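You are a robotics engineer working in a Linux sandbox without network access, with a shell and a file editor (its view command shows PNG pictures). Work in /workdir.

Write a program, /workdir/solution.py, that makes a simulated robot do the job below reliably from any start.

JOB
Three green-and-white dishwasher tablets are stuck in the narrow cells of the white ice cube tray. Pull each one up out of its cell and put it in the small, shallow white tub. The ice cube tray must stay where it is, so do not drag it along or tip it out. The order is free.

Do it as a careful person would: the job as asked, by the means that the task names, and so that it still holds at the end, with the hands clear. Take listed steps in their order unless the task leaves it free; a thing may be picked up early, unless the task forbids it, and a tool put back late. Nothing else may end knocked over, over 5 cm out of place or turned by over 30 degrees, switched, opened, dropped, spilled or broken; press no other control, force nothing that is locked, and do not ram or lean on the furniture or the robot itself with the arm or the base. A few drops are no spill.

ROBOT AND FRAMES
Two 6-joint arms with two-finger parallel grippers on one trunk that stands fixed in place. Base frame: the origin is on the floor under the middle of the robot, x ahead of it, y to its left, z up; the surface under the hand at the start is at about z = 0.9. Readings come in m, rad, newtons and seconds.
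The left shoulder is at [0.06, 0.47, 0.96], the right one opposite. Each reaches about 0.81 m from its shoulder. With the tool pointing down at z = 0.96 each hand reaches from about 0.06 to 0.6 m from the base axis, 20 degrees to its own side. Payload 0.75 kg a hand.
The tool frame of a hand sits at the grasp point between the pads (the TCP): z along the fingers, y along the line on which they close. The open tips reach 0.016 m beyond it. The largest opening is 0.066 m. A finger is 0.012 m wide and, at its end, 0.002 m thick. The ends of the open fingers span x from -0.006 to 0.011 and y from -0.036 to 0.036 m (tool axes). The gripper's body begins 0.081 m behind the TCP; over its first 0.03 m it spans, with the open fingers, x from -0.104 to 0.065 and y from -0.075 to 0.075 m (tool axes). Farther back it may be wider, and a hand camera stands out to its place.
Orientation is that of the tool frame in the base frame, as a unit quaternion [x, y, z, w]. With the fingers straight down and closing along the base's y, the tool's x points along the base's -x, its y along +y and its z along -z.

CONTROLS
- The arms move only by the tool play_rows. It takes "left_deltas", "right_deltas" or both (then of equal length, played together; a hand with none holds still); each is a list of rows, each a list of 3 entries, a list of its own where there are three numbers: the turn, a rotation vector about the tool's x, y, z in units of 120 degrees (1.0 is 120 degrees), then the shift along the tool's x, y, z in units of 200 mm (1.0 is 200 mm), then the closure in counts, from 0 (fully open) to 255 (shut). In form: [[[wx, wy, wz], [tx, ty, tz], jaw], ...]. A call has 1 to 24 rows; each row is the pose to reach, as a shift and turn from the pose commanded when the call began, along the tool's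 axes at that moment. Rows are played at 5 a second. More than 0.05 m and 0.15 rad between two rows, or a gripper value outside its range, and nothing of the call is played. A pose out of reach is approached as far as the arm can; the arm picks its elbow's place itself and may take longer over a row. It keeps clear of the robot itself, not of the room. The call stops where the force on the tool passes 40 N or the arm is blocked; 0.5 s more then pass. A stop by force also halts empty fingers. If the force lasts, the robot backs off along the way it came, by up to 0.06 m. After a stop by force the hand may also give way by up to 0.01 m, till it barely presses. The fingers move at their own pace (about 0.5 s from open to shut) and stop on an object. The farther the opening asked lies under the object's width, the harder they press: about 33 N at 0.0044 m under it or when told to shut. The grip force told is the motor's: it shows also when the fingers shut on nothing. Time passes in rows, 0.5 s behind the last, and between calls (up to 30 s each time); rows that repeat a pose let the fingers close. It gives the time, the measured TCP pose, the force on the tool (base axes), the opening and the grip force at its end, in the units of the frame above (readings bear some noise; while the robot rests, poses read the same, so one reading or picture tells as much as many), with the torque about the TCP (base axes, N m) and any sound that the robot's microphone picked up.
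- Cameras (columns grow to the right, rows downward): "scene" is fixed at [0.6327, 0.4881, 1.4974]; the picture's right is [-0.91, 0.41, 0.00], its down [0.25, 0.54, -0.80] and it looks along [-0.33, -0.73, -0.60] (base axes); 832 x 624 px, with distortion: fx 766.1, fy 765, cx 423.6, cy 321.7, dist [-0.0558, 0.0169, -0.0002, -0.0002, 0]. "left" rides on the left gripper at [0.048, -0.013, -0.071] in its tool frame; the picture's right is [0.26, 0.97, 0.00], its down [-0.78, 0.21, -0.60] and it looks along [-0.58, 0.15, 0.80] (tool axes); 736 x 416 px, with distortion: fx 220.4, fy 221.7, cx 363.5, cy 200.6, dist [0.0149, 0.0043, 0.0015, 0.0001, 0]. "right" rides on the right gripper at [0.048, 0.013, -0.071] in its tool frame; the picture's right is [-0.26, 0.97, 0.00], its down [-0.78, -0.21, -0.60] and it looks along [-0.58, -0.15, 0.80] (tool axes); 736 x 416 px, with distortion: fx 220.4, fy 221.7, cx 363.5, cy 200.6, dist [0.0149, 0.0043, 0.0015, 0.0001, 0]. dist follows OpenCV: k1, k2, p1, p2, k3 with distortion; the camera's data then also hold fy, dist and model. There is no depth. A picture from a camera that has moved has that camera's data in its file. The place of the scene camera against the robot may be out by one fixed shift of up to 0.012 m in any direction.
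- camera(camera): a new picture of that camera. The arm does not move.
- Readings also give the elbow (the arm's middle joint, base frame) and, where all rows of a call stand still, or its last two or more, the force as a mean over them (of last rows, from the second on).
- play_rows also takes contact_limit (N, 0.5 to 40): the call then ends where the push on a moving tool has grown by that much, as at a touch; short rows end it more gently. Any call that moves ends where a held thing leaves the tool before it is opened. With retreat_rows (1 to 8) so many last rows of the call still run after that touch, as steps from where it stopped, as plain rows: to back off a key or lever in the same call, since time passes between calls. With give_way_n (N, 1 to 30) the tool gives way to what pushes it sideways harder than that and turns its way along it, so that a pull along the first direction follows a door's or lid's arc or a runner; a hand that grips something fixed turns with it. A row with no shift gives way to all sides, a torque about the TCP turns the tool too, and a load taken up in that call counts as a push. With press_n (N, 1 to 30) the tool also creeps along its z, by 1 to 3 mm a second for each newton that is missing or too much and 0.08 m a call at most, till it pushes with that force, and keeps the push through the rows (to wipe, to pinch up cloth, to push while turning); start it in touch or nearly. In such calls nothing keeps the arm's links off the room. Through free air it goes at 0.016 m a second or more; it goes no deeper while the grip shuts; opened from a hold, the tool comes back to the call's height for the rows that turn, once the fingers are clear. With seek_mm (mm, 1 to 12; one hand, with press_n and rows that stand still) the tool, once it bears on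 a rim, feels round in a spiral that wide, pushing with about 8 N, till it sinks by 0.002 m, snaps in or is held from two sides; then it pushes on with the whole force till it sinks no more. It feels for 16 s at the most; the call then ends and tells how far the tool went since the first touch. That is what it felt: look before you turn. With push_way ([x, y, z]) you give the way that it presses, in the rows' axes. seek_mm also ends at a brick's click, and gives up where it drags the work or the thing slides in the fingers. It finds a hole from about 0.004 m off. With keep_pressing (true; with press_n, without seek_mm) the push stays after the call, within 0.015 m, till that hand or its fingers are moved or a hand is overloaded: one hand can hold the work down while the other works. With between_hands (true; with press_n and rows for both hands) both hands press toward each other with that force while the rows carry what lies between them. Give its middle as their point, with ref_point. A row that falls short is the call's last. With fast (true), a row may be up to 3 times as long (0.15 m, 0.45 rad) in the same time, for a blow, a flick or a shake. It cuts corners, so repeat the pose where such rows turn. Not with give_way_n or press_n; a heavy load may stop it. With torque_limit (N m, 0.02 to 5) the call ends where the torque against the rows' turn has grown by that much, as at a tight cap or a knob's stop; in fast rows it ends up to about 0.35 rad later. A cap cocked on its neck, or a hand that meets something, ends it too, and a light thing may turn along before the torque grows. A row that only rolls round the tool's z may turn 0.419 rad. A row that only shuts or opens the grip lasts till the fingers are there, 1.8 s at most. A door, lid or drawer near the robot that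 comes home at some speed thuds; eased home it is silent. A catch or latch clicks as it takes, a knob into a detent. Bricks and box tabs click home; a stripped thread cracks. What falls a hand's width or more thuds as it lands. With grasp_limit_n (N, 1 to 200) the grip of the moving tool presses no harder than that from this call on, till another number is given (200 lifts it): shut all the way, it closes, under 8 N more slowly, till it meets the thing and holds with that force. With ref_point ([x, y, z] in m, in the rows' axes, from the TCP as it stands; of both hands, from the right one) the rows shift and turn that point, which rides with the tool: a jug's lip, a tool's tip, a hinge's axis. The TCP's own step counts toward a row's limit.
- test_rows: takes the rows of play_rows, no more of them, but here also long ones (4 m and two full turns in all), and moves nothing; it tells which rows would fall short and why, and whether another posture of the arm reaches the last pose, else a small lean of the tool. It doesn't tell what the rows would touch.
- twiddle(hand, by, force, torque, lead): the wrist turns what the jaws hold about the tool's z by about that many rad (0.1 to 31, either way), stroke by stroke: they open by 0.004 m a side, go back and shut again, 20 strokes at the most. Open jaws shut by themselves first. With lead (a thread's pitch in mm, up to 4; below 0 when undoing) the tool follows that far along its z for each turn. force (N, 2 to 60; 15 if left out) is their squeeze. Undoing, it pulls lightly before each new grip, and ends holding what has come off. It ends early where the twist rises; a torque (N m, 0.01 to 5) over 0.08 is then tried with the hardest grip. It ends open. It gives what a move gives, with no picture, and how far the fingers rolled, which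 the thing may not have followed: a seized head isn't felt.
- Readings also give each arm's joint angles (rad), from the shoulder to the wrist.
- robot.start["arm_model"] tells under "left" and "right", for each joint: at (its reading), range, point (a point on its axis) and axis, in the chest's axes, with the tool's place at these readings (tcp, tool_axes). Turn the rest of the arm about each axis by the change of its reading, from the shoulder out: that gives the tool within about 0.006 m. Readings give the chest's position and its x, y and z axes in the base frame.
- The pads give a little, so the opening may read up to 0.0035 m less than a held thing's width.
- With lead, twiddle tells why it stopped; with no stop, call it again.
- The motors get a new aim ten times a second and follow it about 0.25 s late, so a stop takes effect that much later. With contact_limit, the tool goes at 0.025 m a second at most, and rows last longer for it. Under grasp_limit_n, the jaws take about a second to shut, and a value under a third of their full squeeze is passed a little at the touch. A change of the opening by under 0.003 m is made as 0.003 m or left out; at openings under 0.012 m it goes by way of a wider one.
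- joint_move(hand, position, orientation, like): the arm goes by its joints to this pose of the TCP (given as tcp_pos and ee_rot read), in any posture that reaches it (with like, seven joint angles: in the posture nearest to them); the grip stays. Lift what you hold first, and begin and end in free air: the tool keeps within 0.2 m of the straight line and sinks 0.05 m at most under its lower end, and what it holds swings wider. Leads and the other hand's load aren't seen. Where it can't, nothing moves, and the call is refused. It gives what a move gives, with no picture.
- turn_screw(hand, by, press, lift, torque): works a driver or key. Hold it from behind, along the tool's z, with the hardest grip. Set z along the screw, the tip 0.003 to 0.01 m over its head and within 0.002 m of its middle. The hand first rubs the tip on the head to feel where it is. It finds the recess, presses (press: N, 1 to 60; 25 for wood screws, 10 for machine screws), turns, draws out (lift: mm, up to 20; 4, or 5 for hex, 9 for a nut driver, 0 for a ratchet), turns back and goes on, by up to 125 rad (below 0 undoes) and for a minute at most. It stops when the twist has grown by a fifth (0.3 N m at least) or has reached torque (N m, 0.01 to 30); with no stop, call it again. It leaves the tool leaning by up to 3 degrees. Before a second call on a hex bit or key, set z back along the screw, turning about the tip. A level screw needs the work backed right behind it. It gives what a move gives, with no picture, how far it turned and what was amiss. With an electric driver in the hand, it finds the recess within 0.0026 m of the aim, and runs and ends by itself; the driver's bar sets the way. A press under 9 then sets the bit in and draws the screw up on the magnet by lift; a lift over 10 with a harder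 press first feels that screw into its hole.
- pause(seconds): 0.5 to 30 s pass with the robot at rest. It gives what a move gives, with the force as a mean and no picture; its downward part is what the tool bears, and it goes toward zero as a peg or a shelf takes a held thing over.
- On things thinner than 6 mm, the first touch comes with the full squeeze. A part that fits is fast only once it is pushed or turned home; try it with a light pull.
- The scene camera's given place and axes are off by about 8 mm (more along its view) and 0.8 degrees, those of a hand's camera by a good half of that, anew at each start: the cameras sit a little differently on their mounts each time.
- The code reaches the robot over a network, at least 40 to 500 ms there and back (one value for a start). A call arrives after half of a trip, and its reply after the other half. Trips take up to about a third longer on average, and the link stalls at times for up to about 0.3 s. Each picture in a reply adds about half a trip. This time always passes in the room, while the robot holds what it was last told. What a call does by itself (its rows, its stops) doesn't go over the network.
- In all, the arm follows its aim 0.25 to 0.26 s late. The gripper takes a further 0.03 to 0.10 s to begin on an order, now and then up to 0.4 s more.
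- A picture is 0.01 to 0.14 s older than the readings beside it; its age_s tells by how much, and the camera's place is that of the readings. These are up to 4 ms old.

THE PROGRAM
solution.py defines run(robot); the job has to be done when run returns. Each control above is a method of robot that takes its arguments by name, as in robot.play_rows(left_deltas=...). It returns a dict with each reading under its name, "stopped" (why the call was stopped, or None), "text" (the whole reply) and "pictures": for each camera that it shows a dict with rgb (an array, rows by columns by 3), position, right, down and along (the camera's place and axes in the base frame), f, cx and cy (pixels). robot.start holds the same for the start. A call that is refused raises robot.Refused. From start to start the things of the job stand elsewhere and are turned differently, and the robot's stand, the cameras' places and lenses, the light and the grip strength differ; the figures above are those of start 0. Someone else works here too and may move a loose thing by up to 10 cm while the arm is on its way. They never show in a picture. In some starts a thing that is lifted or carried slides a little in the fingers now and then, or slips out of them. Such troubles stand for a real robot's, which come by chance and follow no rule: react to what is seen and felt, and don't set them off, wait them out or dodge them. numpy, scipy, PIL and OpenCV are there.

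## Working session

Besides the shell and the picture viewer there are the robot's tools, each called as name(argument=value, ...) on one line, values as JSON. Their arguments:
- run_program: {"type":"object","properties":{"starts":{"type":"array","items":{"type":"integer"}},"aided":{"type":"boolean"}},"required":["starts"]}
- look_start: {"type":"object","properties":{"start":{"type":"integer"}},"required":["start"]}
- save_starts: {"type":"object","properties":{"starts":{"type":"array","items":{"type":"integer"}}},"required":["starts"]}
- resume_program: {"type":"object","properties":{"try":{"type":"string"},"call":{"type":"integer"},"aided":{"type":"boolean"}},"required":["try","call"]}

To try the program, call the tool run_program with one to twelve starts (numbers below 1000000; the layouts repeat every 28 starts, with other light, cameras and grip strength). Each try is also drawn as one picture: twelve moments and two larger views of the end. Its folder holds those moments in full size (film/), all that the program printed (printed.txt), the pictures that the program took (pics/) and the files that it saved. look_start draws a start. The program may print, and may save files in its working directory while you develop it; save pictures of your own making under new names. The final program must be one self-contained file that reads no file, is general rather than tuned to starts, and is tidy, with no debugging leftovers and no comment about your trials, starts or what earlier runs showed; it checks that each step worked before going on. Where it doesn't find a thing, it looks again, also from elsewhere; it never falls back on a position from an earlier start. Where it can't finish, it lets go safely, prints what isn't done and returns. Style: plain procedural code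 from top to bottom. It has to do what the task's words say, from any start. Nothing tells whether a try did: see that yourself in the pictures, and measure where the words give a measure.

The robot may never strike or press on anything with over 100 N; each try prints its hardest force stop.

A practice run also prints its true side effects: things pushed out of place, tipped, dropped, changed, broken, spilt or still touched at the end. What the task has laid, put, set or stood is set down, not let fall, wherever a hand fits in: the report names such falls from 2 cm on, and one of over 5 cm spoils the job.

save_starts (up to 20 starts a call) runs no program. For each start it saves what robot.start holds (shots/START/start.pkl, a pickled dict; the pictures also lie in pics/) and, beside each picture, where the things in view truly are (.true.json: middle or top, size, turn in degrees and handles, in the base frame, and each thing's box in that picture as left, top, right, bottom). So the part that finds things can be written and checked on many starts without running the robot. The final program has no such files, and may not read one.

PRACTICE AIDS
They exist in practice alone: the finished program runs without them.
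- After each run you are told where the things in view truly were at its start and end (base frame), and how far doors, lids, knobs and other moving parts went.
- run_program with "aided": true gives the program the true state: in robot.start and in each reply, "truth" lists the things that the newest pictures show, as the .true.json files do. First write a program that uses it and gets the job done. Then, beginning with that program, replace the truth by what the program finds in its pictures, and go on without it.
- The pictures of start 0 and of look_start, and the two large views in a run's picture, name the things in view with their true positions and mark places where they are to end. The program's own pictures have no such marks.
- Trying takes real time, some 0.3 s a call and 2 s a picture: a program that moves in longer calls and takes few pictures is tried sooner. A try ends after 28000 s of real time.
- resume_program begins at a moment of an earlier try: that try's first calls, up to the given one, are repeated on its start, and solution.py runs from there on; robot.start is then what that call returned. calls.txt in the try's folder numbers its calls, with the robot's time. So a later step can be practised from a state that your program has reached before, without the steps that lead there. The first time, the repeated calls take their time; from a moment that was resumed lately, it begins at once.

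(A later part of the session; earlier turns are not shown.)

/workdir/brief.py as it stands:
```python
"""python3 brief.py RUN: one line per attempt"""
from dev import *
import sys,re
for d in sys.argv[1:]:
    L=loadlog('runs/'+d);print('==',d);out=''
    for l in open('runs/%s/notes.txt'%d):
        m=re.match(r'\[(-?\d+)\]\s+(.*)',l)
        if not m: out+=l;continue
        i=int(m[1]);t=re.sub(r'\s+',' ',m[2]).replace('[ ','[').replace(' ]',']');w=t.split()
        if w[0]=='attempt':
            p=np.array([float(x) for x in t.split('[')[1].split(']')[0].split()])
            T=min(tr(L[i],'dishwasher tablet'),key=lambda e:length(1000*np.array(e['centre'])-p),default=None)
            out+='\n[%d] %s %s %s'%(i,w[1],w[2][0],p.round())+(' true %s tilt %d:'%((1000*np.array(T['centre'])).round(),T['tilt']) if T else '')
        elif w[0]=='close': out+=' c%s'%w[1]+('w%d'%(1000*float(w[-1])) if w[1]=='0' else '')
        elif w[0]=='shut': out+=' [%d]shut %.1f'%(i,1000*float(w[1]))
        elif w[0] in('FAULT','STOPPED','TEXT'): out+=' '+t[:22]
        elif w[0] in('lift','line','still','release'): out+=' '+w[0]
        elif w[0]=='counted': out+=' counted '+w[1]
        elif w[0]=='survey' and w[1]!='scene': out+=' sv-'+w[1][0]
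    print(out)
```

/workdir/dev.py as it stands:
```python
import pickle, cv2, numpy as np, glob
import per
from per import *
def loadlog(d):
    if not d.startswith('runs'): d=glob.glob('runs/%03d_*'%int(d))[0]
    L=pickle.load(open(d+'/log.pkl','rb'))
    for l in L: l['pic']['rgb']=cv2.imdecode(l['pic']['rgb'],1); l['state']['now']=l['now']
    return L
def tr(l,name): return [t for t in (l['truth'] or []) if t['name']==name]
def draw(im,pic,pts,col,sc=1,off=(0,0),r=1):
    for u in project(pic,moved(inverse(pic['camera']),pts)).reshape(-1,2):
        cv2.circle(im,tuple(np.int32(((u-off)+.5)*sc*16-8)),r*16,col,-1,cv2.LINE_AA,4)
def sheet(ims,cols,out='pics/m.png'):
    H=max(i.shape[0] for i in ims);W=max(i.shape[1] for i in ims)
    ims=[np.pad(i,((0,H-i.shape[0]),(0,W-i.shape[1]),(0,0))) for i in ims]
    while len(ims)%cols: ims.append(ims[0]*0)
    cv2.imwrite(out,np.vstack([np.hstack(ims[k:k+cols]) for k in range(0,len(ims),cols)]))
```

run_program(starts=[400,401,402,403,404,405,406,407,408,409,410,411], aided=true)

```text
start 400: the program ran to its end; ended at 243 s after 248 calls; force stops 0; side effects: none; picture: runs/020_start400/film.png
truly, at the start (base frame, m): dishwasher tablet middle [0.421, -0.08, 0.922], turned 96.0 degrees; tablet tub middle [0.577, 0.03, 0.917], turned 16.0 degrees; dishwasher tablet middle [0.365, -0.036, 0.922], turned 96.0 degrees; dishwasher tablet middle [0.31, 0.008, 0.922], turned 112.0 degrees; ice cube tray middle [0.35, -0.047, 0.916], turned 142.0 degrees; egg cup middle [0.37, 0.2, 0.931], turned -90.0 degrees; kettle lid middle [0.628, 0.234, 1.078], turned -104.0 degrees; kettle middle [0.631, 0.244, 1.039], turned -104.0 degrees; cream dishwasher programme dial middle [0.257, 0.255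, 0.739], turned to 90.0 degrees (shut 0.0, open 135.0); hob power key middle [0.304, -0.47, 0.906], slid to -0.0 (shut 0.0, open 0.002); kettle switch middle [0.64, 0.116, 0.938], turned to -0.0 degrees (shut 0.0, open 14.0); kettle base middle [0.628, 0.234, 0.911], turned -104.0 degrees; top narrow drawer middle [0.487, -0.084, 0.739], slid to 0.0 (shut 0.0, open 0.4)
truly, at the end (base frame, m): dishwasher tablet middle [0.595, 0.013, 0.917], turned -140.0 degrees; tablet tub middle [0.577, 0.03, 0.917], turned 16.0 degrees; dishwasher tablet middle [0.573, 0.042, 0.917], turned -137.0 degrees; dishwasher tablet middle [0.564, 0.006, 0.922], turned -120.0 degrees; ice cube tray middle [0.349, -0.048, 0.916], turned 142.0 degrees; egg cup middle [0.37, 0.2, 0.931], turned -90.0 degrees; hob power key middle [0.304, -0.47, 0.906], slid to -0.0 (shut 0.0, open 0.002); hob minus key middle [0.304, -0.51, 0.906], slid to -0.0 (shut 0.0, open 0.002); cream dishwasher programme dial middle [0.257, 0.255, 0.739], turned to 90.0 degrees (shut 0.0, open 135.0); hob plus key middle [0.304, -0.55, 0.906], slid to -0.0 (shut 0.0, open 0.002)
truly, parts that move: cream dishwasher programme dial turns from 0 (shut) to 135 (open) degrees: 90 at the start, 90 to 90 on the way, 90 at the end; hob power key slides from 0 (shut) to 2 (open) mm: -0 at the start, -0 to -0 on the way, -0 at the end; kettle switch turns from 0 (shut) to 14 (open) degrees: -0 at the start, -0 to -0 on the way, -0 at the end; top narrow drawer slides from 0 (shut) to 400 (open) mm: 0 at the start, 0 to 0 on the way, 0 at the end; hob minus key slides from 0 (shut) to 2 (open) mm: -0 at the start, -0 to -0 on the way, -0 at the end; hob plus key slides from 0 (shut) to 2 (open) mm: -0 at the start, -0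 to -0 on the way, -0 at the end; second narrow drawer slides from 0 (shut) to 400 (open) mm: 0 at the start, 0 to 0 on the way, 0 at the end
All three tablets are in the tub.
pics 40 attempts 3 stops 0 cpu 24

start 401: the program ran to its end; ended at 350 s after 262 calls; force stops 0; side effects: none; picture: runs/020_start401/film.png
truly, at the start (base frame, m): dishwasher tablet middle [0.415, -0.136, 0.922], turned 65.0 degrees; tablet tub middle [0.543, 0.035, 0.917], turned 1.0 degrees; dishwasher tablet middle [0.414, -0.066, 0.922], turned 65.0 degrees; dishwasher tablet middle [0.413, 0.005, 0.922], turned 62.0 degrees; ice cube tray middle [0.396, -0.061, 0.916], turned 91.0 degrees; egg cup middle [0.37, 0.25, 0.931], turned -90.0 degrees; hob power key middle [0.304, -0.42, 0.906], slid to -0.0 (shut 0.0, open 0.002); hob minus key middle [0.304, -0.46, 0.906], slid to -0.0 (shut 0.0, open 0.002); hob plus key middle [0.304, -0.5, 0.906], slid to -0.0 (shut 0.0, open 0.002); kettle lid middle [0.628, 0.284, 1.078], turned -104.0 degrees; kettle middle [0.631, 0.294, 1.039], turned -104.0 degrees; kettle switch middle [0.64, 0.166, 0.938], turned to -0.0 degrees (shut 0.0, open 14.0); saucepan lid middle [0.685, -0.335, 1.021], turned -115.0 degrees; cream dishwasher programme dial middle [0.257, 0.305, 0.739], turned to 90.0 degrees (shut 0.0, open 135.0); hob one zone key middle [0.304, -0.56, 0.906], slid to -0.0 (shut 0.0, open 0.002); saucepan middle [0.65, -0.41, 0.955], turned -115.0 degrees
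truly, at the end (base frame, m): dishwasher tablet middle [0.546, 0.011, 0.917], turned -132.0 degrees; tablet tub middle [0.543, 0.035, 0.917], turned 1.0 degrees; dishwasher tablet middle [0.507, 0.032, 0.917], turned -131.0 degrees; dishwasher tablet middle [0.58, 0.054, 0.922], turned 44.0 degrees; ice cube tray middle [0.395, -0.059, 0.916], turned 91.0 degrees; egg cup middle [0.37, 0.25, 0.931], turned -90.0 degrees; hob power key middle [0.304, -0.42, 0.906], slid to -0.0 (shut 0.0, open 0.002); hob minus key middle [0.304, -0.46, 0.906], slid to -0.0 (shut 0.0, open 0.002); hob plus key middle [0.304, -0.5, 0.906], slid to -0.0 (shut 0.0, open 0.002); cream dishwasher programme dial middle [0.257, 0.305, 0.739], turned to 90.0 degrees (shut 0.0, open 135.0); hob one zone key middle [0.304, -0.56, 0.906], slid to -0.0 (shut 0.0, open 0.002)
truly, parts that move: hob power key slides from 0 (shut) to 2 (open) mm: -0 at the start, -0 to -0 on the way, -0 at the end; hob minus key slides from 0 (shut) to 2 (open) mm: -0 at the start, -0 to -0 on the way, -0 at the end; hob plus key slides from 0 (shut) to 2 (open) mm: -0 at the start, -0 to -0 on the way, -0 at the end; kettle switch turns from 0 (shut) to 14 (open) degrees: -0 at the start, -0 to -0 on the way, -0 at the end; cream dishwasher programme dial turns from 0 (shut) to 135 (open) degrees: 90 at the start, 90 to 90 on the way, 90 at the end; hob one zone key slides from 0 (shut) to 2 (open) mm: -0 at the start, -0 to -0 on the way, -0 at the end; top narrow drawer slides from 0 (shut) to 400 (open) mm: 0 at the start, 0 to 0 on the way, 0 at the end; second narrow drawer slides from 0 (shut) to 400 (open) mm: 0 at the start, 0 to 0 on the way, 0 at the end
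All three tablets are in the tub.
pics 44 attempts 4 stops 0 cpu 26

start 402: the program ran to its end; ended at 263 s after 254 calls; force stops 0; side effects: none; picture: runs/020_start402/film.png
truly, at the start (base frame, m): dishwasher tablet middle [0.408, -0.092, 0.922], turned 78.0 degrees; tablet tub middle [0.588, 0.066, 0.917], turned -98.0 degrees; dishwasher tablet middle [0.391, -0.024, 0.922], turned 78.0 degrees; dishwasher tablet middle [0.373, 0.045, 0.922], turned 75.0 degrees; ice cube tray middle [0.372, -0.023, 0.916], turned 104.0 degrees; egg cup middle [0.37, 0.25, 0.931], turned -90.0 degrees; hob power key middle [0.304, -0.42, 0.906], slid to -0.0 (shut 0.0, open 0.002); kettle lid middle [0.628, 0.284, 1.078], turned -104.0 degrees; kettle switch middle [0.64, 0.166, 0.938], turned to -0.0 degrees (shut 0.0, open 14.0); hob minus key middle [0.304, -0.46, 0.906], slid to -0.0 (shut 0.0, open 0.002); kettle middle [0.631, 0.294, 1.039], turned -104.0 degrees; top narrow drawer middle [0.487, -0.034, 0.739], slid to 0.0 (shut 0.0, open 0.4); cream dishwasher programme dial middle [0.257, 0.305, 0.739], turned to 90.0 degrees (shut 0.0, open 135.0)
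truly, at the end (base frame, m): dishwasher tablet middle [0.596, 0.058, 0.917], turned -131.0 degrees; tablet tub middle [0.588, 0.066, 0.917], turned -99.0 degrees; dishwasher tablet middle [0.563, 0.036, 0.922], turned 153.0 degrees; dishwasher tablet middle [0.609, 0.088, 0.922], turned 56.0 degrees; ice cube tray middle [0.37, -0.023, 0.916], turned 104.0 degrees; hob power key middle [0.304, -0.42, 0.906], slid to -0.0 (shut 0.0, open 0.002); egg cup middle [0.37, 0.25, 0.931], turned -90.0 degrees; cream dishwasher programme dial middle [0.257, 0.305, 0.739], turned to 90.0 degrees (shut 0.0, open 135.0)
truly, parts that move: hob power key slides from 0 (shut) to 2 (open) mm: -0 at the start, -0 to -0 on the way, -0 at the end; kettle switch turns from 0 (shut) to 14 (open) degrees: -0 at the start, -0 to -0 on the way, -0 at the end; hob minus key slides from 0 (shut) to 2 (open) mm: -0 at the start, -0 to -0 on the way, -0 at the end; top narrow drawer slides from 0 (shut) to 400 (open) mm: 0 at the start, 0 to 0 on the way, 0 at the end; cream dishwasher programme dial turns from 0 (shut) to 135 (open) degrees: 90 at the start, 90 to 90 on the way, 90 at the end; hob plus key slides from 0 (shut) to 2 (open) mm: -0 at the start, -0 to -0 on the way, -0 at the end; hob one zone key slides from 0 (shut) to 2 (open) mm: -0 at the start, -0 to -0 on the way, -0 at the end; second narrow drawer slides from 0 (shut) to 400 (open) mm: 0 at the start, 0 to 0 on the way, 0 at the end
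All three tablets are in the tub.
pics 44 attempts 3 stops 0 cpu 28

start 403: the program ran to its end; ended at 238 s after 238 calls; force stops 0; side effects: none; picture: runs/020_start403/film.png
truly, at the start (base frame, m): dishwasher tablet middle [0.377, -0.092, 0.922], turned 63.0 degrees; tablet tub middle [0.565, -0.015, 0.917], turned 180.0 degrees; dishwasher tablet middle [0.348, -0.028, 0.922], turned 64.0 degrees; dishwasher tablet middle [0.319, 0.036, 0.922], turned 67.0 degrees; ice cube tray middle [0.33, -0.031, 0.916], turned 114.0 degrees; egg cup middle [0.37, 0.25, 0.931], turned -90.0 degrees; hob power key middle [0.304, -0.42, 0.906], slid to -0.0 (shut 0.0, open 0.002); hob minus key middle [0.304, -0.46, 0.906], slid to -0.0 (shut 0.0, open 0.002); hob plus key middle [0.304, -0.5, 0.906], slid to -0.0 (shut 0.0, open 0.002); kettle lid middle [0.628, 0.284, 1.078], turned -104.0 degrees; kettle switch middle [0.64, 0.166, 0.938], turned to -0.0 degrees (shut 0.0, open 14.0); kettle middle [0.63, 0.294, 1.039], turned -104.0 degrees; saucepan lid middle [0.685, -0.335, 1.021], turned -115.0 degrees; cream dishwasher programme dial middle [0.257, 0.305, 0.739], turned to 90.0 degrees (shut 0.0, open 135.0); hob one zone key middle [0.304, -0.56, 0.906], slid to -0.0 (shut 0.0, open 0.002); saucepan middle [0.65, -0.41, 0.955], turned -115.0 degrees
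truly, at the end (base frame, m): dishwasher tablet middle [0.565, -0.02, 0.922], turned 132.0 degrees; tablet tub middle [0.565, -0.015, 0.917], turned 180.0 degrees; dishwasher tablet middle [0.581, -0.038, 0.917], turned -141.0 degrees; dishwasher tablet middle [0.554, 0.007, 0.922], turned 130.0 degrees; ice cube tray middle [0.329, -0.028, 0.916], turned 114.0 degrees; egg cup middle [0.37, 0.25, 0.931], turned -90.0 degrees; hob power key middle [0.304, -0.42, 0.906], slid to -0.0 (shut 0.0, open 0.002); hob minus key middle [0.304, -0.46, 0.906], slid to -0.0 (shut 0.0, open 0.002); hob plus key middle [0.304, -0.5, 0.906], slid to -0.0 (shut 0.0, open 0.002); cream dishwasher programme dial middle [0.257, 0.305, 0.739], turned to 90.0 degrees (shut 0.0, open 135.0); hob one zone key middle [0.304, -0.56, 0.906], slid to -0.0 (shut 0.0, open 0.002)
truly, parts that move: hob power key slides from 0 (shut) to 2 (open) mm: -0 at the start, -0 to -0 on the way, -0 at the end; hob minus key slides from 0 (shut) to 2 (open) mm: -0 at the start, -0 to -0 on the way, -0 at the end; hob plus key slides from 0 (shut) to 2 (open) mm: -0 at the start, -0 to -0 on the way, -0 at the end; kettle switch turns from 0 (shut) to 14 (open) degrees: -0 at the start, -0 to -0 on the way, -0 at the end; cream dishwasher programme dial turns from 0 (shut) to 135 (open) degrees: 90 at the start, 90 to 90 on the way, 90 at the end; hob one zone key slides from 0 (shut) to 2 (open) mm: -0 at the start, -0 to -0 on the way, -0 at the end; top narrow drawer slides from 0 (shut) to 400 (open) mm: 0 at the start, 0 to 0 on the way, 0 at the end; second narrow drawer slides from 0 (shut) to 400 (open) mm: 0 at the start, 0 to 0 on the way, 0 at the end
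All three tablets are in the tub.
pics 38 attempts 3 stops 0 cpu 22

start 404: the program ran to its end; ended at 260 s after 254 calls; force stops 0; side effects: none; picture: runs/020_start404/film.png
truly, at the start (base frame, m): dishwasher tablet middle [0.423, -0.069, 0.922], turned 110.0 degrees; tablet tub middle [0.589, 0.018, 0.917], turned -94.0 degrees; dishwasher tablet middle [0.363, -0.032, 0.922], turned 110.0 degrees; dishwasher tablet middle [0.302, 0.004, 0.922], turned 122.0 degrees; ice cube tray middle [0.349, -0.045, 0.916], turned 149.0 degrees; egg cup middle [0.37, 0.25, 0.931], turned -90.0 degrees; hob power key middle [0.304, -0.42, 0.906], slid to -0.0 (shut 0.0, open 0.002); hob minus key middle [0.304, -0.46, 0.906], slid to -0.0 (shut 0.0, open 0.002); kettle lid middle [0.628, 0.284, 1.078], turned -104.0 degrees; kettle switch middle [0.64, 0.166, 0.938], turned to -0.0 degrees (shut 0.0, open 14.0); kettle middle [0.631, 0.294, 1.039], turned -104.0 degrees; hob plus key middle [0.304, -0.5, 0.906], slid to -0.0 (shut 0.0, open 0.002); cream dishwasher programme dial middle [0.257, 0.305, 0.739], turned to 90.0 degrees (shut 0.0, open 135.0)
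truly, at the end (base frame, m): dishwasher tablet middle [0.604, -0.005, 0.926], turned -141.0 degrees; tablet tub middle [0.587, 0.017, 0.917], turned -94.0 degrees; dishwasher tablet middle [0.565, -0.02, 0.917], turned -138.0 degrees; dishwasher tablet middle [0.58, 0.055, 0.917], turned 139.0 degrees; ice cube tray middle [0.347, -0.044, 0.916], turned 149.0 degrees; egg cup middle [0.37, 0.25, 0.931], turned -90.0 degrees; hob power key middle [0.304, -0.42, 0.906], slid to -0.0 (shut 0.0, open 0.002); hob minus key middle [0.304, -0.46, 0.906], slid to -0.0 (shut 0.0, open 0.002); hob plus key middle [0.304, -0.5, 0.906], slid to -0.0 (shut 0.0, open 0.002); cream dishwasher programme dial middle [0.257, 0.305, 0.739], turned to 90.0 degrees (shut 0.0, open 135.0); hob one zone key middle [0.304, -0.56, 0.906], slid to -0.0 (shut 0.0, open 0.002)
truly, parts that move: hob power key slides from 0 (shut) to 2 (open) mm: -0 at the start, -0 to -0 on the way, -0 at the end; hob minus key slides from 0 (shut) to 2 (open) mm: -0 at the start, -0 to -0 on the way, -0 at the end; kettle switch turns from 0 (shut) to 14 (open) degrees: -0 at the start, -0 to -0 on the way, -0 at the end; hob plus key slides from 0 (shut) to 2 (open) mm: -0 at the start, -0 to -0 on the way, -0 at the end; cream dishwasher programme dial turns from 0 (shut) to 135 (open) degrees: 90 at the start, 90 to 90 on the way, 90 at the end; hob one zone key slides from 0 (shut) to 2 (open) mm: -0 at the start, -0 to -0 on the way, -0 at the end; top narrow drawer slides from 0 (shut) to 400 (open) mm: 0 at the start, 0 to 0 on the way, 0 at the end; second narrow drawer slides from 0 (shut) to 400 (open) mm: 0 at the start, 0 to 0 on the way, 0 at the end
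All three tablets are in the tub.
pics 42 attempts 3 stops 0 cpu 26

start 405: the program ran to its end; ended at 216 s after 212 calls; force stops 0; side effects: tablet was dropped, not set down; dishwasher tablet was let fall 7 cm into its place; picture: runs/020_start405/film.png
truly, at the start (base frame, m): dishwasher tablet middle [0.384, -0.004, 0.922], turned -115.0 degrees; tablet tub middle [0.556, 0.013, 0.917], turned -178.0 degrees; dishwasher tablet middle [0.341, -0.061, 0.922], turned -115.0 degrees; dishwasher tablet middle [0.298, -0.116, 0.922], turned -120.0 degrees; ice cube tray middle [0.352, -0.076, 0.916], turned -128.0 degrees; egg cup middle [0.37, 0.25, 0.931], turned -90.0 degrees; hob power key middle [0.304, -0.42, 0.906], slid to -0.0 (shut 0.0, open 0.002); hob minus key middle [0.304, -0.46, 0.906], slid to -0.0 (shut 0.0, open 0.002); hob plus key middle [0.304, -0.5, 0.906], slid to -0.0 (shut 0.0, open 0.002); kettle lid middle [0.628, 0.284, 1.078], turned -104.0 degrees; kettle middle [0.63, 0.294, 1.039], turned -104.0 degrees; kettle switch middle [0.64, 0.166, 0.938], turned to -0.0 degrees (shut 0.0, open 14.0); hob one zone key middle [0.304, -0.56, 0.906], slid to -0.0 (shut 0.0, open 0.002); cream dishwasher programme dial middle [0.257, 0.305, 0.739], turned to 90.0 degrees (shut 0.0, open 135.0); saucepan lid middle [0.685, -0.335, 1.021], turned -115.0 degrees; kettle base middle [0.628, 0.284, 0.911], turned -104.0 degrees
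truly, at the end (base frame, m): dishwasher tablet middle [0.591, -0.004, 0.922], turned -150.0 degrees; tablet tub middle [0.556, 0.013, 0.917], turned -178.0 degrees; dishwasher tablet middle [0.531, 0.033, 0.917], turned -121.0 degrees; dishwasher tablet middle [0.52, -0.001, 0.917], turned 112.0 degrees; ice cube tray middle [0.35, -0.079, 0.916], turned -127.0 degrees; egg cup middle [0.37, 0.25, 0.931], turned -90.0 degrees; hob power key middle [0.304, -0.42, 0.906], slid to -0.0 (shut 0.0, open 0.002); hob minus key middle [0.304, -0.46, 0.906], slid to -0.0 (shut 0.0, open 0.002); hob plus key middle [0.304, -0.5, 0.906], slid to -0.0 (shut 0.0, open 0.002); cream dishwasher programme dial middle [0.257, 0.305, 0.739], turned to 90.0 degrees (shut 0.0, open 135.0); hob one zone key middle [0.304, -0.56, 0.906], slid to -0.0 (shut 0.0, open 0.002)
truly, parts that move: hob power key slides from 0 (shut) to 2 (open) mm: -0 at the start, -0 to -0 on the way, -0 at the end; hob minus key slides from 0 (shut) to 2 (open) mm: -0 at the start, -0 to -0 on the way, -0 at the end; hob plus key slides from 0 (shut) to 2 (open) mm: -0 at the start, -0 to -0 on the way, -0 at the end; kettle switch turns from 0 (shut) to 14 (open) degrees: -0 at the start, -0 to -0 on the way, -0 at the end; hob one zone key slides from 0 (shut) to 2 (open) mm: -0 at the start, -0 to -0 on the way, -0 at the end; cream dishwasher programme dial turns from 0 (shut) to 135 (open) degrees: 90 at the start, 90 to 90 on the way, 90 at the end; top narrow drawer slides from 0 (shut) to 400 (open) mm: 0 at the start, 0 to 0 on the way, 0 at the end; second narrow drawer slides from 0 (shut) to 400 (open) mm: 0 at the start, 0 to 0 on the way, 0 at the end
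All three tablets are in the tub.
pics 37 attempts 3 stops 1 cpu 29

start 406: the program ran to its end; ended at 229 s after 235 calls; force stops 6, the hardest at 40 N; side effects: none; picture: runs/020_start406/film.png
truly, at the start (base frame, m): dishwasher tablet middle [0.276, -0.156, 0.922], turned -13.0 degrees; tablet tub middle [0.59, -0.039, 0.917], turned 69.0 degrees; dishwasher tablet middle [0.344, -0.15, 0.922], turned -5.0 degrees; dishwasher tablet middle [0.414, -0.141, 0.922], turned -5.0 degrees; ice cube tray middle [0.347, -0.131, 0.916], turned 7.0 degrees; hob power key middle [0.304, -0.47, 0.906], slid to -0.0 (shut 0.0, open 0.002); egg cup middle [0.37, 0.2, 0.931], turned -90.0 degrees; hob minus key middle [0.304, -0.51, 0.906], slid to -0.0 (shut 0.0, open 0.002); hob plus key middle [0.304, -0.55, 0.906], slid to -0.0 (shut 0.0, open 0.002); saucepan lid middle [0.685, -0.385, 1.021], turned -115.0 degrees; hob one zone key middle [0.304, -0.61, 0.906], slid to -0.0 (shut 0.0, open 0.002); saucepan middle [0.65, -0.46, 0.955], turned -115.0 degrees; hob two zone key middle [0.304, -0.65, 0.906], slid to -0.0 (shut 0.0, open 0.002); hob three zone key middle [0.304, -0.69, 0.906], slid to -0.0 (shut 0.0, open 0.002); kettle lid middle [0.628, 0.234, 1.078], turned -104.0 degrees; kettle switch middle [0.64, 0.116, 0.938], turned to -0.0 degrees (shut 0.0, open 14.0)
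truly, at the end (base frame, m): dishwasher tablet middle [0.589, -0.041, 0.922], turned -71.0 degrees; tablet tub middle [0.59, -0.039, 0.917], turned 69.0 degrees; dishwasher tablet middle [0.596, -0.012, 0.922], turned -42.0 degrees; dishwasher tablet middle [0.604, -0.055, 0.922], turned -42.0 degrees; ice cube tray middle [0.345, -0.133, 0.916], turned 7.0 degrees; egg cup middle [0.37, 0.2, 0.931], turned -90.0 degrees; cream dishwasher programme dial middle [0.257, 0.255, 0.739], turned to 90.0 degrees (shut 0.0, open 135.0); cream dishwasher start button middle [0.264, 0.361, 0.741], slid to -0.0 (shut 0.0, open 0.002)
truly, parts that move: hob power key slides from 0 (shut) to 2 (open) mm: -0 at the start, -0 to -0 on the way, -0 at the end; hob minus key slides from 0 (shut) to 2 (open) mm: -0 at the start, -0 to -0 on the way, -0 at the end; hob plus key slides from 0 (shut) to 2 (open) mm: -0 at the start, -0 to -0 on the way, -0 at the end; hob one zone key slides from 0 (shut) to 2 (open) mm: -0 at the start, -0 to -0 on the way, -0 at the end; hob two zone key slides from 0 (shut) to 2 (open) mm: -0 at the start, -0 to -0 on the way, -0 at the end; hob three zone key slides from 0 (shut) to 2 (open) mm: -0 at the start, -0 to -0 on the way, -0 at the end; kettle switch turns from 0 (shut) to 14 (open) degrees: -0 at the start, -0 to -0 on the way, -0 at the end; cream dishwasher programme dial turns from 0 (shut) to 135 (open) degrees: 90 at the start, 90 to 90 on the way, 90 at the end
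All three tablets are in the tub.
pics 39 attempts 3 stops 6 cpu 30

start 407: the program ran to its end; ended at 428 s after 302 calls; force stops 3, the hardest at 40 N; side effects: none; picture: runs/020_start407/film.png
truly, at the start (base frame, m): dishwasher tablet middle [0.384, -0.062, 0.922], turned 59.0 degrees; tablet tub middle [0.539, -0.079, 0.917], turned 86.0 degrees; dishwasher tablet middle [0.39, 0.008, 0.922], turned 58.0 degrees; dishwasher tablet middle [0.397, 0.078, 0.922], turned 56.0 degrees; ice cube tray middle [0.373, 0.015, 0.916], turned 85.0 degrees; egg cup middle [0.37, 0.2, 0.931], turned -90.0 degrees; kettle lid middle [0.628, 0.234, 1.078], turned -104.0 degrees; kettle middle [0.631, 0.244, 1.039], turned -104.0 degrees; kettle switch middle [0.64, 0.116, 0.938], turned to -0.0 degrees (shut 0.0, open 14.0); cream dishwasher programme dial middle [0.257, 0.255, 0.739], turned to 90.0 degrees (shut 0.0, open 135.0); hob power key middle [0.304, -0.47, 0.906], slid to -0.0 (shut 0.0, open 0.002); kettle base middle [0.628, 0.234, 0.911], turned -104.0 degrees; top narrow drawer middle [0.487, -0.084, 0.739], slid to 0.0 (shut 0.0, open 0.4)
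truly, at the end (base frame, m): dishwasher tablet middle [0.556, -0.102, 0.922], turned 118.0 degrees; tablet tub middle [0.539, -0.079, 0.917], turned 86.0 degrees; dishwasher tablet middle [0.524, -0.039, 0.922], turned 39.0 degrees; dishwasher tablet middle [0.552, -0.07, 0.917], turned -48.0 degrees; ice cube tray middle [0.373, 0.017, 0.916], turned 84.0 degrees; egg cup middle [0.37, 0.2, 0.931], turned -90.0 degrees; hob power key middle [0.304, -0.47, 0.906], slid to -0.0 (shut 0.0, open 0.002); hob minus key middle [0.304, -0.51, 0.906], slid to -0.0 (shut 0.0, open 0.002); cream dishwasher programme dial middle [0.257, 0.255, 0.739], turned to 90.0 degrees (shut 0.0, open 135.0); hob plus key middle [0.304, -0.55, 0.906], slid to -0.0 (shut 0.0, open 0.002)
truly, parts that move: kettle switch turns from 0 (shut) to 14 (open) degrees: -0 at the start, -0 to -0 on the way, -0 at the end; cream dishwasher programme dial turns from 0 (shut) to 135 (open) degrees: 90 at the start, 90 to 90 on the way, 90 at the end; hob power key slides from 0 (shut) to 2 (open) mm: -0 at the start, -0 to -0 on the way, -0 at the end; top narrow drawer slides from 0 (shut) to 400 (open) mm: 0 at the start, 0 to 0 on the way, 0 at the end; hob minus key slides from 0 (shut) to 2 (open) mm: -0 at the start, -0 to -0 on the way, -0 at the end; hob plus key slides from 0 (shut) to 2 (open) mm: -0 at the start, -0 to -0 on the way, -0 at the end; second narrow drawer slides from 0 (shut) to 400 (open) mm: 0 at the start, 0 to 0 on the way, 0 at the end
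All three tablets are in the tub.
pics 44 attempts 4 stops 4 cpu 29

start 408: the program ran to its end; ended at 231 s after 242 calls; force stops 2, the hardest at 40 N; side effects: none; picture: runs/020_start408/film.png
truly, at the start (base frame, m): dishwasher tablet middle [0.353, -0.141, 0.922], turned 47.0 degrees; tablet tub middle [0.548, 0.039, 0.917], turned 149.0 degrees; dishwasher tablet middle [0.373, -0.074, 0.922], turned 47.0 degrees; dishwasher tablet middle [0.395, -0.006, 0.922], turned 44.0 degrees; ice cube tray middle [0.358, -0.063, 0.916], turned 73.0 degrees; egg cup middle [0.37, 0.25, 0.931], turned -90.0 degrees; hob power key middle [0.304, -0.42, 0.906], slid to -0.0 (shut 0.0, open 0.002); kettle lid middle [0.628, 0.284, 1.078], turned -104.0 degrees; hob minus key middle [0.304, -0.46, 0.906], slid to -0.0 (shut 0.0, open 0.002); kettle switch middle [0.64, 0.166, 0.938], turned to -0.0 degrees (shut 0.0, open 14.0); kettle middle [0.631, 0.294, 1.039], turned -104.0 degrees; cream dishwasher programme dial middle [0.257, 0.305, 0.739], turned to 90.0 degrees (shut 0.0, open 135.0); hob plus key middle [0.304, -0.5, 0.906], slid to -0.0 (shut 0.0, open 0.002)
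truly, at the end (base frame, m): dishwasher tablet middle [0.558, 0.003, 0.917], turned -132.0 degrees; tablet tub middle [0.548, 0.039, 0.917], turned 149.0 degrees; dishwasher tablet middle [0.534, 0.066, 0.922], turned 154.0 degrees; dishwasher tablet middle [0.538, 0.02, 0.922], turned 40.0 degrees; ice cube tray middle [0.357, -0.062, 0.916], turned 73.0 degrees; egg cup middle [0.37, 0.25, 0.931], turned -90.0 degrees; hob power key middle [0.304, -0.42, 0.906], slid to -0.0 (shut 0.0, open 0.002); cream dishwasher programme dial middle [0.257, 0.305, 0.739], turned to 90.0 degrees (shut 0.0, open 135.0)
truly, parts that move: hob power key slides from 0 (shut) to 2 (open) mm: -0 at the start, -0 to -0 on the way, -0 at the end; hob minus key slides from 0 (shut) to 2 (open) mm: -0 at the start, -0 to -0 on the way, -0 at the end; kettle switch turns from 0 (shut) to 14 (open) degrees: -0 at the start, -0 to -0 on the way, -0 at the end; cream dishwasher programme dial turns from 0 (shut) to 135 (open) degrees: 90 at the start, 90 to 90 on the way, 90 at the end; hob plus key slides from 0 (shut) to 2 (open) mm: -0 at the start, -0 to -0 on the way, -0 at the end; hob one zone key slides from 0 (shut) to 2 (open) mm: -0 at the start, -0 to -0 on the way, -0 at the end; top narrow drawer slides from 0 (shut) to 400 (open) mm: 0 at the start, 0 to 0 on the way, 0 at the end; second narrow drawer slides from 0 (shut) to 400 (open) mm: 0 at the start, 0 to 0 on the way, 0 at the end
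All three tablets are in the tub.
pics 39 attempts 3 stops 2 cpu 25

start 409: the program ran to its end; ended at 244 s after 233 calls; force stops 0; side effects: none; picture: runs/020_start409/film.png
truly, at the start (base frame, m): dishwasher tablet middle [0.402, -0.136, 0.922], turned 54.0 degrees; tablet tub middle [0.583, 0.047, 0.917], turned 106.0 degrees; dishwasher tablet middle [0.415, -0.067, 0.922], turned 53.0 degrees; dishwasher tablet middle [0.428, 0.003, 0.922], turned 51.0 degrees; ice cube tray middle [0.398, -0.058, 0.916], turned 80.0 degrees; egg cup middle [0.37, 0.3, 0.931], turned -90.0 degrees; hob power key middle [0.304, -0.37, 0.906], slid to -0.0 (shut 0.0, open 0.002); hob minus key middle [0.304, -0.41, 0.906], slid to -0.0 (shut 0.0, open 0.002); hob plus key middle [0.304, -0.45, 0.906], slid to -0.0 (shut 0.0, open 0.002); saucepan lid middle [0.685, -0.285, 1.021], turned -115.0 degrees; hob one zone key middle [0.304, -0.51, 0.906], slid to -0.0 (shut 0.0, open 0.002); kettle lid middle [0.628, 0.334, 1.078], turned -104.0 degrees; kettle switch middle [0.64, 0.216, 0.938], turned to -0.0 degrees (shut 0.0, open 14.0); saucepan middle [0.65, -0.36, 0.955], turned -115.0 degrees; kettle middle [0.63, 0.344, 1.039], turned -104.0 degrees; hob two zone key middle [0.304, -0.55, 0.906], slid to -0.0 (shut 0.0, open 0.002)
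truly, at the end (base frame, m): dishwasher tablet middle [0.562, 0.044, 0.917], turned -135.0 degrees; tablet tub middle [0.583, 0.047, 0.917], turned 106.0 degrees; dishwasher tablet middle [0.569, 0.012, 0.917], turned -133.0 degrees; dishwasher tablet middle [0.59, 0.074, 0.922], turned 65.0 degrees; ice cube tray middle [0.399, -0.055, 0.916], turned 80.0 degrees; hob power key middle [0.304, -0.37, 0.906], slid to -0.0 (shut 0.0, open 0.002); egg cup middle [0.37, 0.3, 0.931], turned -90.0 degrees; hob minus key middle [0.304, -0.41, 0.906], slid to -0.0 (shut 0.0, open 0.002); hob plus key middle [0.304, -0.45, 0.906], slid to -0.0 (shut 0.0, open 0.002); hob one zone key middle [0.304, -0.51, 0.906], slid to -0.0 (shut 0.0, open 0.002); cream dishwasher programme dial middle [0.257, 0.355, 0.739], turned to 90.0 degrees (shut 0.0, open 135.0); hob two zone key middle [0.304, -0.55, 0.906], slid to -0.0 (shut 0.0, open 0.002)
truly, parts that move: hob power key slides from 0 (shut) to 2 (open) mm: -0 at the start, -0 to -0 on the way, -0 at the end; hob minus key slides from 0 (shut) to 2 (open) mm: -0 at the start, -0 to -0 on the way, -0 at the end; hob plus key slides from 0 (shut) to 2 (open) mm: -0 at the start, -0 to -0 on the way, -0 at the end; hob one zone key slides from 0 (shut) to 2 (open) mm: -0 at the start, -0 to -0 on the way, -0 at the end; kettle switch turns from 0 (shut) to 14 (open) degrees: -0 at the start, -0 to -0 on the way, -0 at the end; hob two zone key slides from 0 (shut) to 2 (open) mm: -0 at the start, -0 to -0 on the way, -0 at the end; top narrow drawer slides from 0 (shut) to 400 (open) mm: 0 at the start, 0 to 0 on the way, 0 at the end; cream dishwasher programme dial turns from 0 (shut) to 135 (open) degrees: 90 at the start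, 90 to 90 on the way, 90 at the end
All three tablets are in the tub.
pics 40 attempts 3 stops 0 cpu 22

start 410: the program ran to its end; ended at 229 s after 244 calls; force stops 0; side effects: none; picture: runs/020_start410/film.png
truly, at the start (base frame, m): dishwasher tablet middle [0.361, -0.075, 0.922], turned 67.0 degrees; tablet tub middle [0.537, 0.011, 0.917], turned -93.0 degrees; dishwasher tablet middle [0.357, -0.005, 0.922], turned 67.0 degrees; dishwasher tablet middle [0.353, 0.066, 0.922], turned 64.0 degrees; ice cube tray middle [0.339, 0.0, 0.916], turned 94.0 degrees; egg cup middle [0.37, 0.2, 0.931], turned -90.0 degrees; kettle lid middle [0.628, 0.234, 1.078], turned -104.0 degrees; kettle middle [0.631, 0.244, 1.039], turned -104.0 degrees; kettle switch middle [0.64, 0.116, 0.938], turned to -0.0 degrees (shut 0.0, open 14.0); cream dishwasher programme dial middle [0.257, 0.255, 0.739], turned to 90.0 degrees (shut 0.0, open 135.0); hob power key middle [0.304, -0.47, 0.906], slid to -0.0 (shut 0.0, open 0.002); kettle base middle [0.628, 0.234, 0.911], turned -104.0 degrees; top narrow drawer middle [0.487, -0.084, 0.739], slid to 0.0 (shut 0.0, open 0.4)
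truly, at the end (base frame, m): dishwasher tablet middle [0.513, 0.02, 0.917], turned -134.0 degrees; tablet tub middle [0.537, 0.011, 0.917], turned -93.0 degrees; dishwasher tablet middle [0.559, -0.004, 0.922], turned 127.0 degrees; dishwasher tablet middle [0.556, 0.027, 0.922], turned 41.0 degrees; ice cube tray middle [0.338, 0.005, 0.916], turned 94.0 degrees; egg cup middle [0.37, 0.2, 0.931], turned -90.0 degrees; cream dishwasher programme dial middle [0.257, 0.255, 0.739], turned to 90.0 degrees (shut 0.0, open 135.0)
truly, parts that move: kettle switch turns from 0 (shut) to 14 (open) degrees: -0 at the start, -0 to -0 on the way, -0 at the end; cream dishwasher programme dial turns from 0 (shut) to 135 (open) degrees: 90 at the start, 90 to 90 on the way, 90 at the end; hob power key slides from 0 (shut) to 2 (open) mm: -0 at the start, -0 to -0 on the way, -0 at the end; top narrow drawer slides from 0 (shut) to 400 (open) mm: 0 at the start, 0 to 0 on the way, 0 at the end; hob minus key slides from 0 (shut) to 2 (open) mm: -0 at the start, -0 to -0 on the way, -0 at the end; hob plus key slides from 0 (shut) to 2 (open) mm: -0 at the start, -0 to -0 on the way, -0 at the end; second narrow drawer slides from 0 (shut) to 400 (open) mm: 0 at the start, 0 to 0 on the way, 0 at the end
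All three tablets are in the tub.
pics 39 attempts 3 stops 0 cpu 25

start 411: the program ran to its end; ended at 230 s after 237 calls; force stops 0; side effects: none; picture: runs/020_start411/film.png
truly, at the start (base frame, m): dishwasher tablet middle [0.278, 0.096, 0.922], turned -25.0 degrees; tablet tub middle [0.581, -0.024, 0.917], turned 119.0 degrees; dishwasher tablet middle [0.282, 0.027, 0.922], turned -25.0 degrees; dishwasher tablet middle [0.29, -0.046, 0.922], turned -27.0 degrees; ice cube tray middle [0.301, 0.023, 0.916], turned -86.0 degrees; egg cup middle [0.37, 0.25, 0.931], turned -90.0 degrees; hob power key middle [0.304, -0.42, 0.906], slid to -0.0 (shut 0.0, open 0.002); kettle lid middle [0.628, 0.284, 1.078], turned -104.0 degrees; hob minus key middle [0.304, -0.46, 0.906], slid to -0.0 (shut 0.0, open 0.002); kettle middle [0.631, 0.294, 1.039], turned -104.0 degrees; kettle switch middle [0.64, 0.166, 0.938], turned to -0.0 degrees (shut 0.0, open 14.0); cream dishwasher programme dial middle [0.257, 0.305, 0.739], turned to 90.0 degrees (shut 0.0, open 135.0); hob plus key middle [0.304, -0.5, 0.906], slid to -0.0 (shut 0.0, open 0.002)
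truly, at the end (base frame, m): dishwasher tablet middle [0.603, -0.016, 0.922], turned -163.0 degrees; tablet tub middle [0.581, -0.024, 0.917], turned 119.0 degrees; dishwasher tablet middle [0.567, 0.011, 0.922], turned -32.0 degrees; dishwasher tablet middle [0.596, -0.046, 0.922], turned -34.0 degrees; ice cube tray middle [0.301, 0.023, 0.916], turned -86.0 degrees; egg cup middle [0.37, 0.25, 0.931], turned -90.0 degrees; hob power key middle [0.304, -0.42, 0.906], slid to -0.0 (shut 0.0, open 0.002); hob minus key middle [0.304, -0.46, 0.906], slid to -0.0 (shut 0.0, open 0.002); hob plus key middle [0.304, -0.5, 0.906], slid to -0.0 (shut 0.0, open 0.002); cream dishwasher programme dial middle [0.257, 0.305, 0.739], turned to 90.0 degrees (shut 0.0, open 135.0); hob one zone key middle [0.304, -0.56, 0.906], slid to -0.0 (shut 0.0, open 0.002)
truly, parts that move: hob power key slides from 0 (shut) to 2 (open) mm: -0 at the start, -0 to -0 on the way, -0 at the end; hob minus key slides from 0 (shut) to 2 (open) mm: -0 at the start, -0 to -0 on the way, -0 at the end; kettle switch turns from 0 (shut) to 14 (open) degrees: -0 at the start, -0 to -0 on the way, -0 at the end; cream dishwasher programme dial turns from 0 (shut) to 135 (open) degrees: 90 at the start, 90 to 90 on the way, 90 at the end; hob plus key slides from 0 (shut) to 2 (open) mm: -0 at the start, -0 to -0 on the way, -0 at the end; hob one zone key slides from 0 (shut) to 2 (open) mm: -0 at the start, -0 to -0 on the way, -0 at the end; top narrow drawer slides from 0 (shut) to 400 (open) mm: 0 at the start, 0 to 0 on the way, 0 at the end; second narrow drawer slides from 0 (shut) to 400 (open) mm: 0 at the start, 0 to 0 on the way, 0 at the end
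All three tablets are in the tub.
pics 39 attempts 3 stops 0 cpu 21
```

```bash
cd /workdir && python3 brief.py 020_start401 020_start405 020_start406 020_start407 020_start408; grep -n "STOPPED\|TEXT" runs/020_start40[5678]/notes.txt | cut -c1-220; cat calls.py
```

```text
== 020_start401

[0] 0 r [426. -65. 922.] true [414. -66. 922.] tilt 90: c0w15 c1 c2 c3 [6]shut 14.0 lift release line still counted 1
[14] 1 r [ 427. -135.  922.] true [ 415. -136.  922.] tilt 90: c0w15 c1 c2 c3 [18]shut 14.0 lift release line still counted 2
[26] 2 r [424.   8. 922.] true [413.   7. 922.] tilt 90: c0w15 c1
[30] 3 l [424.   8. 922.] true [413.   7. 922.] tilt 90: c0w15 c1 c2 c3 [35]shut 14.0 lift release line still counted 3
== 020_start405

[0] 0 r [335. -79. 922.] true [341. -61. 922.] tilt 90: c0w15 c1 c2 c3 [5]shut 14.3 lift release line still counted 1
[13] 1 r [ 292. -134.  922.] true [ 298. -116.  922.] tilt 90: c0w15 c1 c2 c3 [17]shut 14.1 lift STOPPED call 114 stopp
[19] 2 l [378. -23. 922.] true [383.  -5. 922.] tilt 90: c0w15 c1 c2 c3 [24]shut 14.1 lift release line still counted 2 sv-r sv-r sv-r sv-l
== 020_start406
 sv-r
[2] 0 r [ 413. -139.  922.] true [ 414. -141.  922.] tilt 90: c0w15 c1 c2 c3 [6]shut 14.1 lift release line still STOPPED call 73 stoppe counted 1 STOPPED call 78 stoppe
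[14] 1 r [ 343. -148.  922.] true [ 344. -150.  922.] tilt 90: c0w15 c1 c2 c3 [18]shut 14.0 lift release line still STOPPED call 146 stopp STOPPED call 150 stopp counted 2 STOPPED call 155 stopp
[26] 2 r [ 274. -155.  922.] true [ 276. -157.  922.] tilt 90: c0w15 c1 c2 c3 [30]shut 14.1 lift release line still STOPPED call 228 stopp counted 3
== 020_start407

[0] 0 r [375. -48. 922.] true [384. -62. 922.] tilt 90: c0w15 c1 c2 c3 [5]shut 14.3 lift release line still counted 1
[13] 1 l [390.  95. 922.] true [398.  80. 922.] tilt 90: c0w15 c1 c2 c3 [18]shut 14.3 lift STOPPED call 126 stopp
[20] 2 r [382.  24. 922.] true [390.  10. 922.] tilt 90: c0w26 c1 c2 c3 [24]shut 25.4 lift release line still counted 2
[32] 3 l [453.  42. 913.] true [461.  28. 913.] tilt 90: c0w15 STOPPED call 223 stopp c1 c2 c3 [36]shut 13.9 release line still STOPPED call 293 stopp STOPPED call 294 stopp counted 3
== 020_start408

[0] 0 r [370. -64. 922.] true [373. -74. 922.] tilt 90: c0w15 c1 c2 c3 [5]shut 14.1 lift release line still STOPPED call 76 stoppe counted 1
[13] 1 r [ 350. -128.  922.] true [ 353. -139.  922.] tilt 90: c0w15 c1 c2 c3 [17]shut 14.1 lift release line still STOPPED call 152 stopp counted 2
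[25] 2 l [391.   5. 922.] true [394.  -6. 922.] tilt 90: c0w15 c1 c2 c3 [30]shut 14.1 lift release line still counted 3
runs/020_start405/notes.txt:135:[18] STOPPED call 114 stopped in row 19 (right hand): the held thing left the tool; the commanded pose is now the measured one
runs/020_start406/notes.txt:93:[12] STOPPED call 73 stopped in row 2 (right hand): the force on the tool passed its limit at 40 N (the readings are from after the stop); the commanded pose is now the measured one
runs/020_start406/notes.txt:100:[13] STOPPED call 78 stopped in row 1 (right hand): the force on the tool passed its limit at 40 N (the readings are from after the stop); the commanded pose is now the measured one
runs/020_start406/notes.txt:190:[24] STOPPED call 146 stopped in row 1 (right hand): the force on the tool passed its limit at 40 N (the readings are from after the stop); the commanded pose is now the measured one
runs/020_start406/notes.txt:195:[24] STOPPED call 150 stopped in row 1 (right hand): the force on the tool passed its limit at 40 N (the readings are from after the stop); the commanded pose is now the measured one
runs/020_start406/notes.txt:202:[25] STOPPED call 155 stopped in row 1 (right hand): the force on the tool passed its limit at 40 N (the readings are from after the stop); the commanded pose is now the measured one
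runs/020_start406/notes.txt:296:[36] STOPPED call 228 stopped in row 1 (right hand): the force on the tool passed its limit at 40 N (the readings are from after the stop); the commanded pose is now the measured one
runs/020_start407/notes.txt:147:[19] STOPPED call 126 stopped in row 6 (left hand): the held thing left the tool; the commanded pose is now the measured one
runs/020_start407/notes.txt:263:[33] STOPPED call 223 stopped in row 1 (left hand): the force on the tool passed its limit at 40 N (the readings are from after the stop); the commanded pose is now the measured one
runs/020_start407/notes.txt:353:[41] STOPPED call 293 stopped in row 1 (left hand): the force on the tool passed its limit at 40 N (the readings are from after the stop); the commanded pose is now the measured one
runs/020_start407/notes.txt:355:[41] STOPPED call 294 stopped in row 3 (left hand): the force on the tool passed its limit at 40 N (the readings are from after the stop); the commanded pose is now the measured one
runs/020_start408/notes.txt:95:[11] STOPPED call 76 stopped in row 1 (right hand): the force on the tool passed its limit at 40 N (the readings are from after the stop); the commanded pose is now the measured one
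runs/020_start408/notes.txt:189:[23] STOPPED call 152 stopped in row 1 (right hand): the force on the tool passed its limit at 40 N (the readings are from after the stop); the commanded pose is now the measured one
"""python3 calls.py run fromLog toLog: true tip after each call"""
from dev import *
import sys
d='runs/'+sys.argv[1];a,b=int(sys.argv[2]),int(sys.argv[3]);L=loadlog(d);C=pickle.load(open(d+'/calls.pkl','rb'))
for n,i,k,o in C:
    if a<=i<=b:
        h='left' if 'left_deltas' in k else 'right';st=dict(L[min(i,len(L)-1)]['state'],now=o);f=true_pose(st,h);rows=k[h+'_deltas']
        print(n,i,h[0],len(rows),'tip',1000*tip_of(f),'lean %.0f'%np.degrees(np.arccos(-f[2,2])),'ask %.0f'%(200*length(np.array(rows[-1][1]))),'F',np.round(o[h+'_wrist_force']),'q',np.round(np.array(o[h+'_joint angles'])[[0,1,3,5]]*1000),'w%.1f'%(1000*o[h+'_gripper_width']),'span %.0f'%(1000*length(arm_span(st,h,f))),o['stopped'] or '')
for i in range(a,min(b+1,len(L))):
    print(i,L[i]['tag'],'err',1000*L[i]['state']['error'][h][:3],np.degrees(L[i]['state']['error'][h][3:]),['%d/%d/%d'%tuple(np.round(np.array(t['centre'])*1000)) for t in tr(L[i],'dishwasher tablet')])
```

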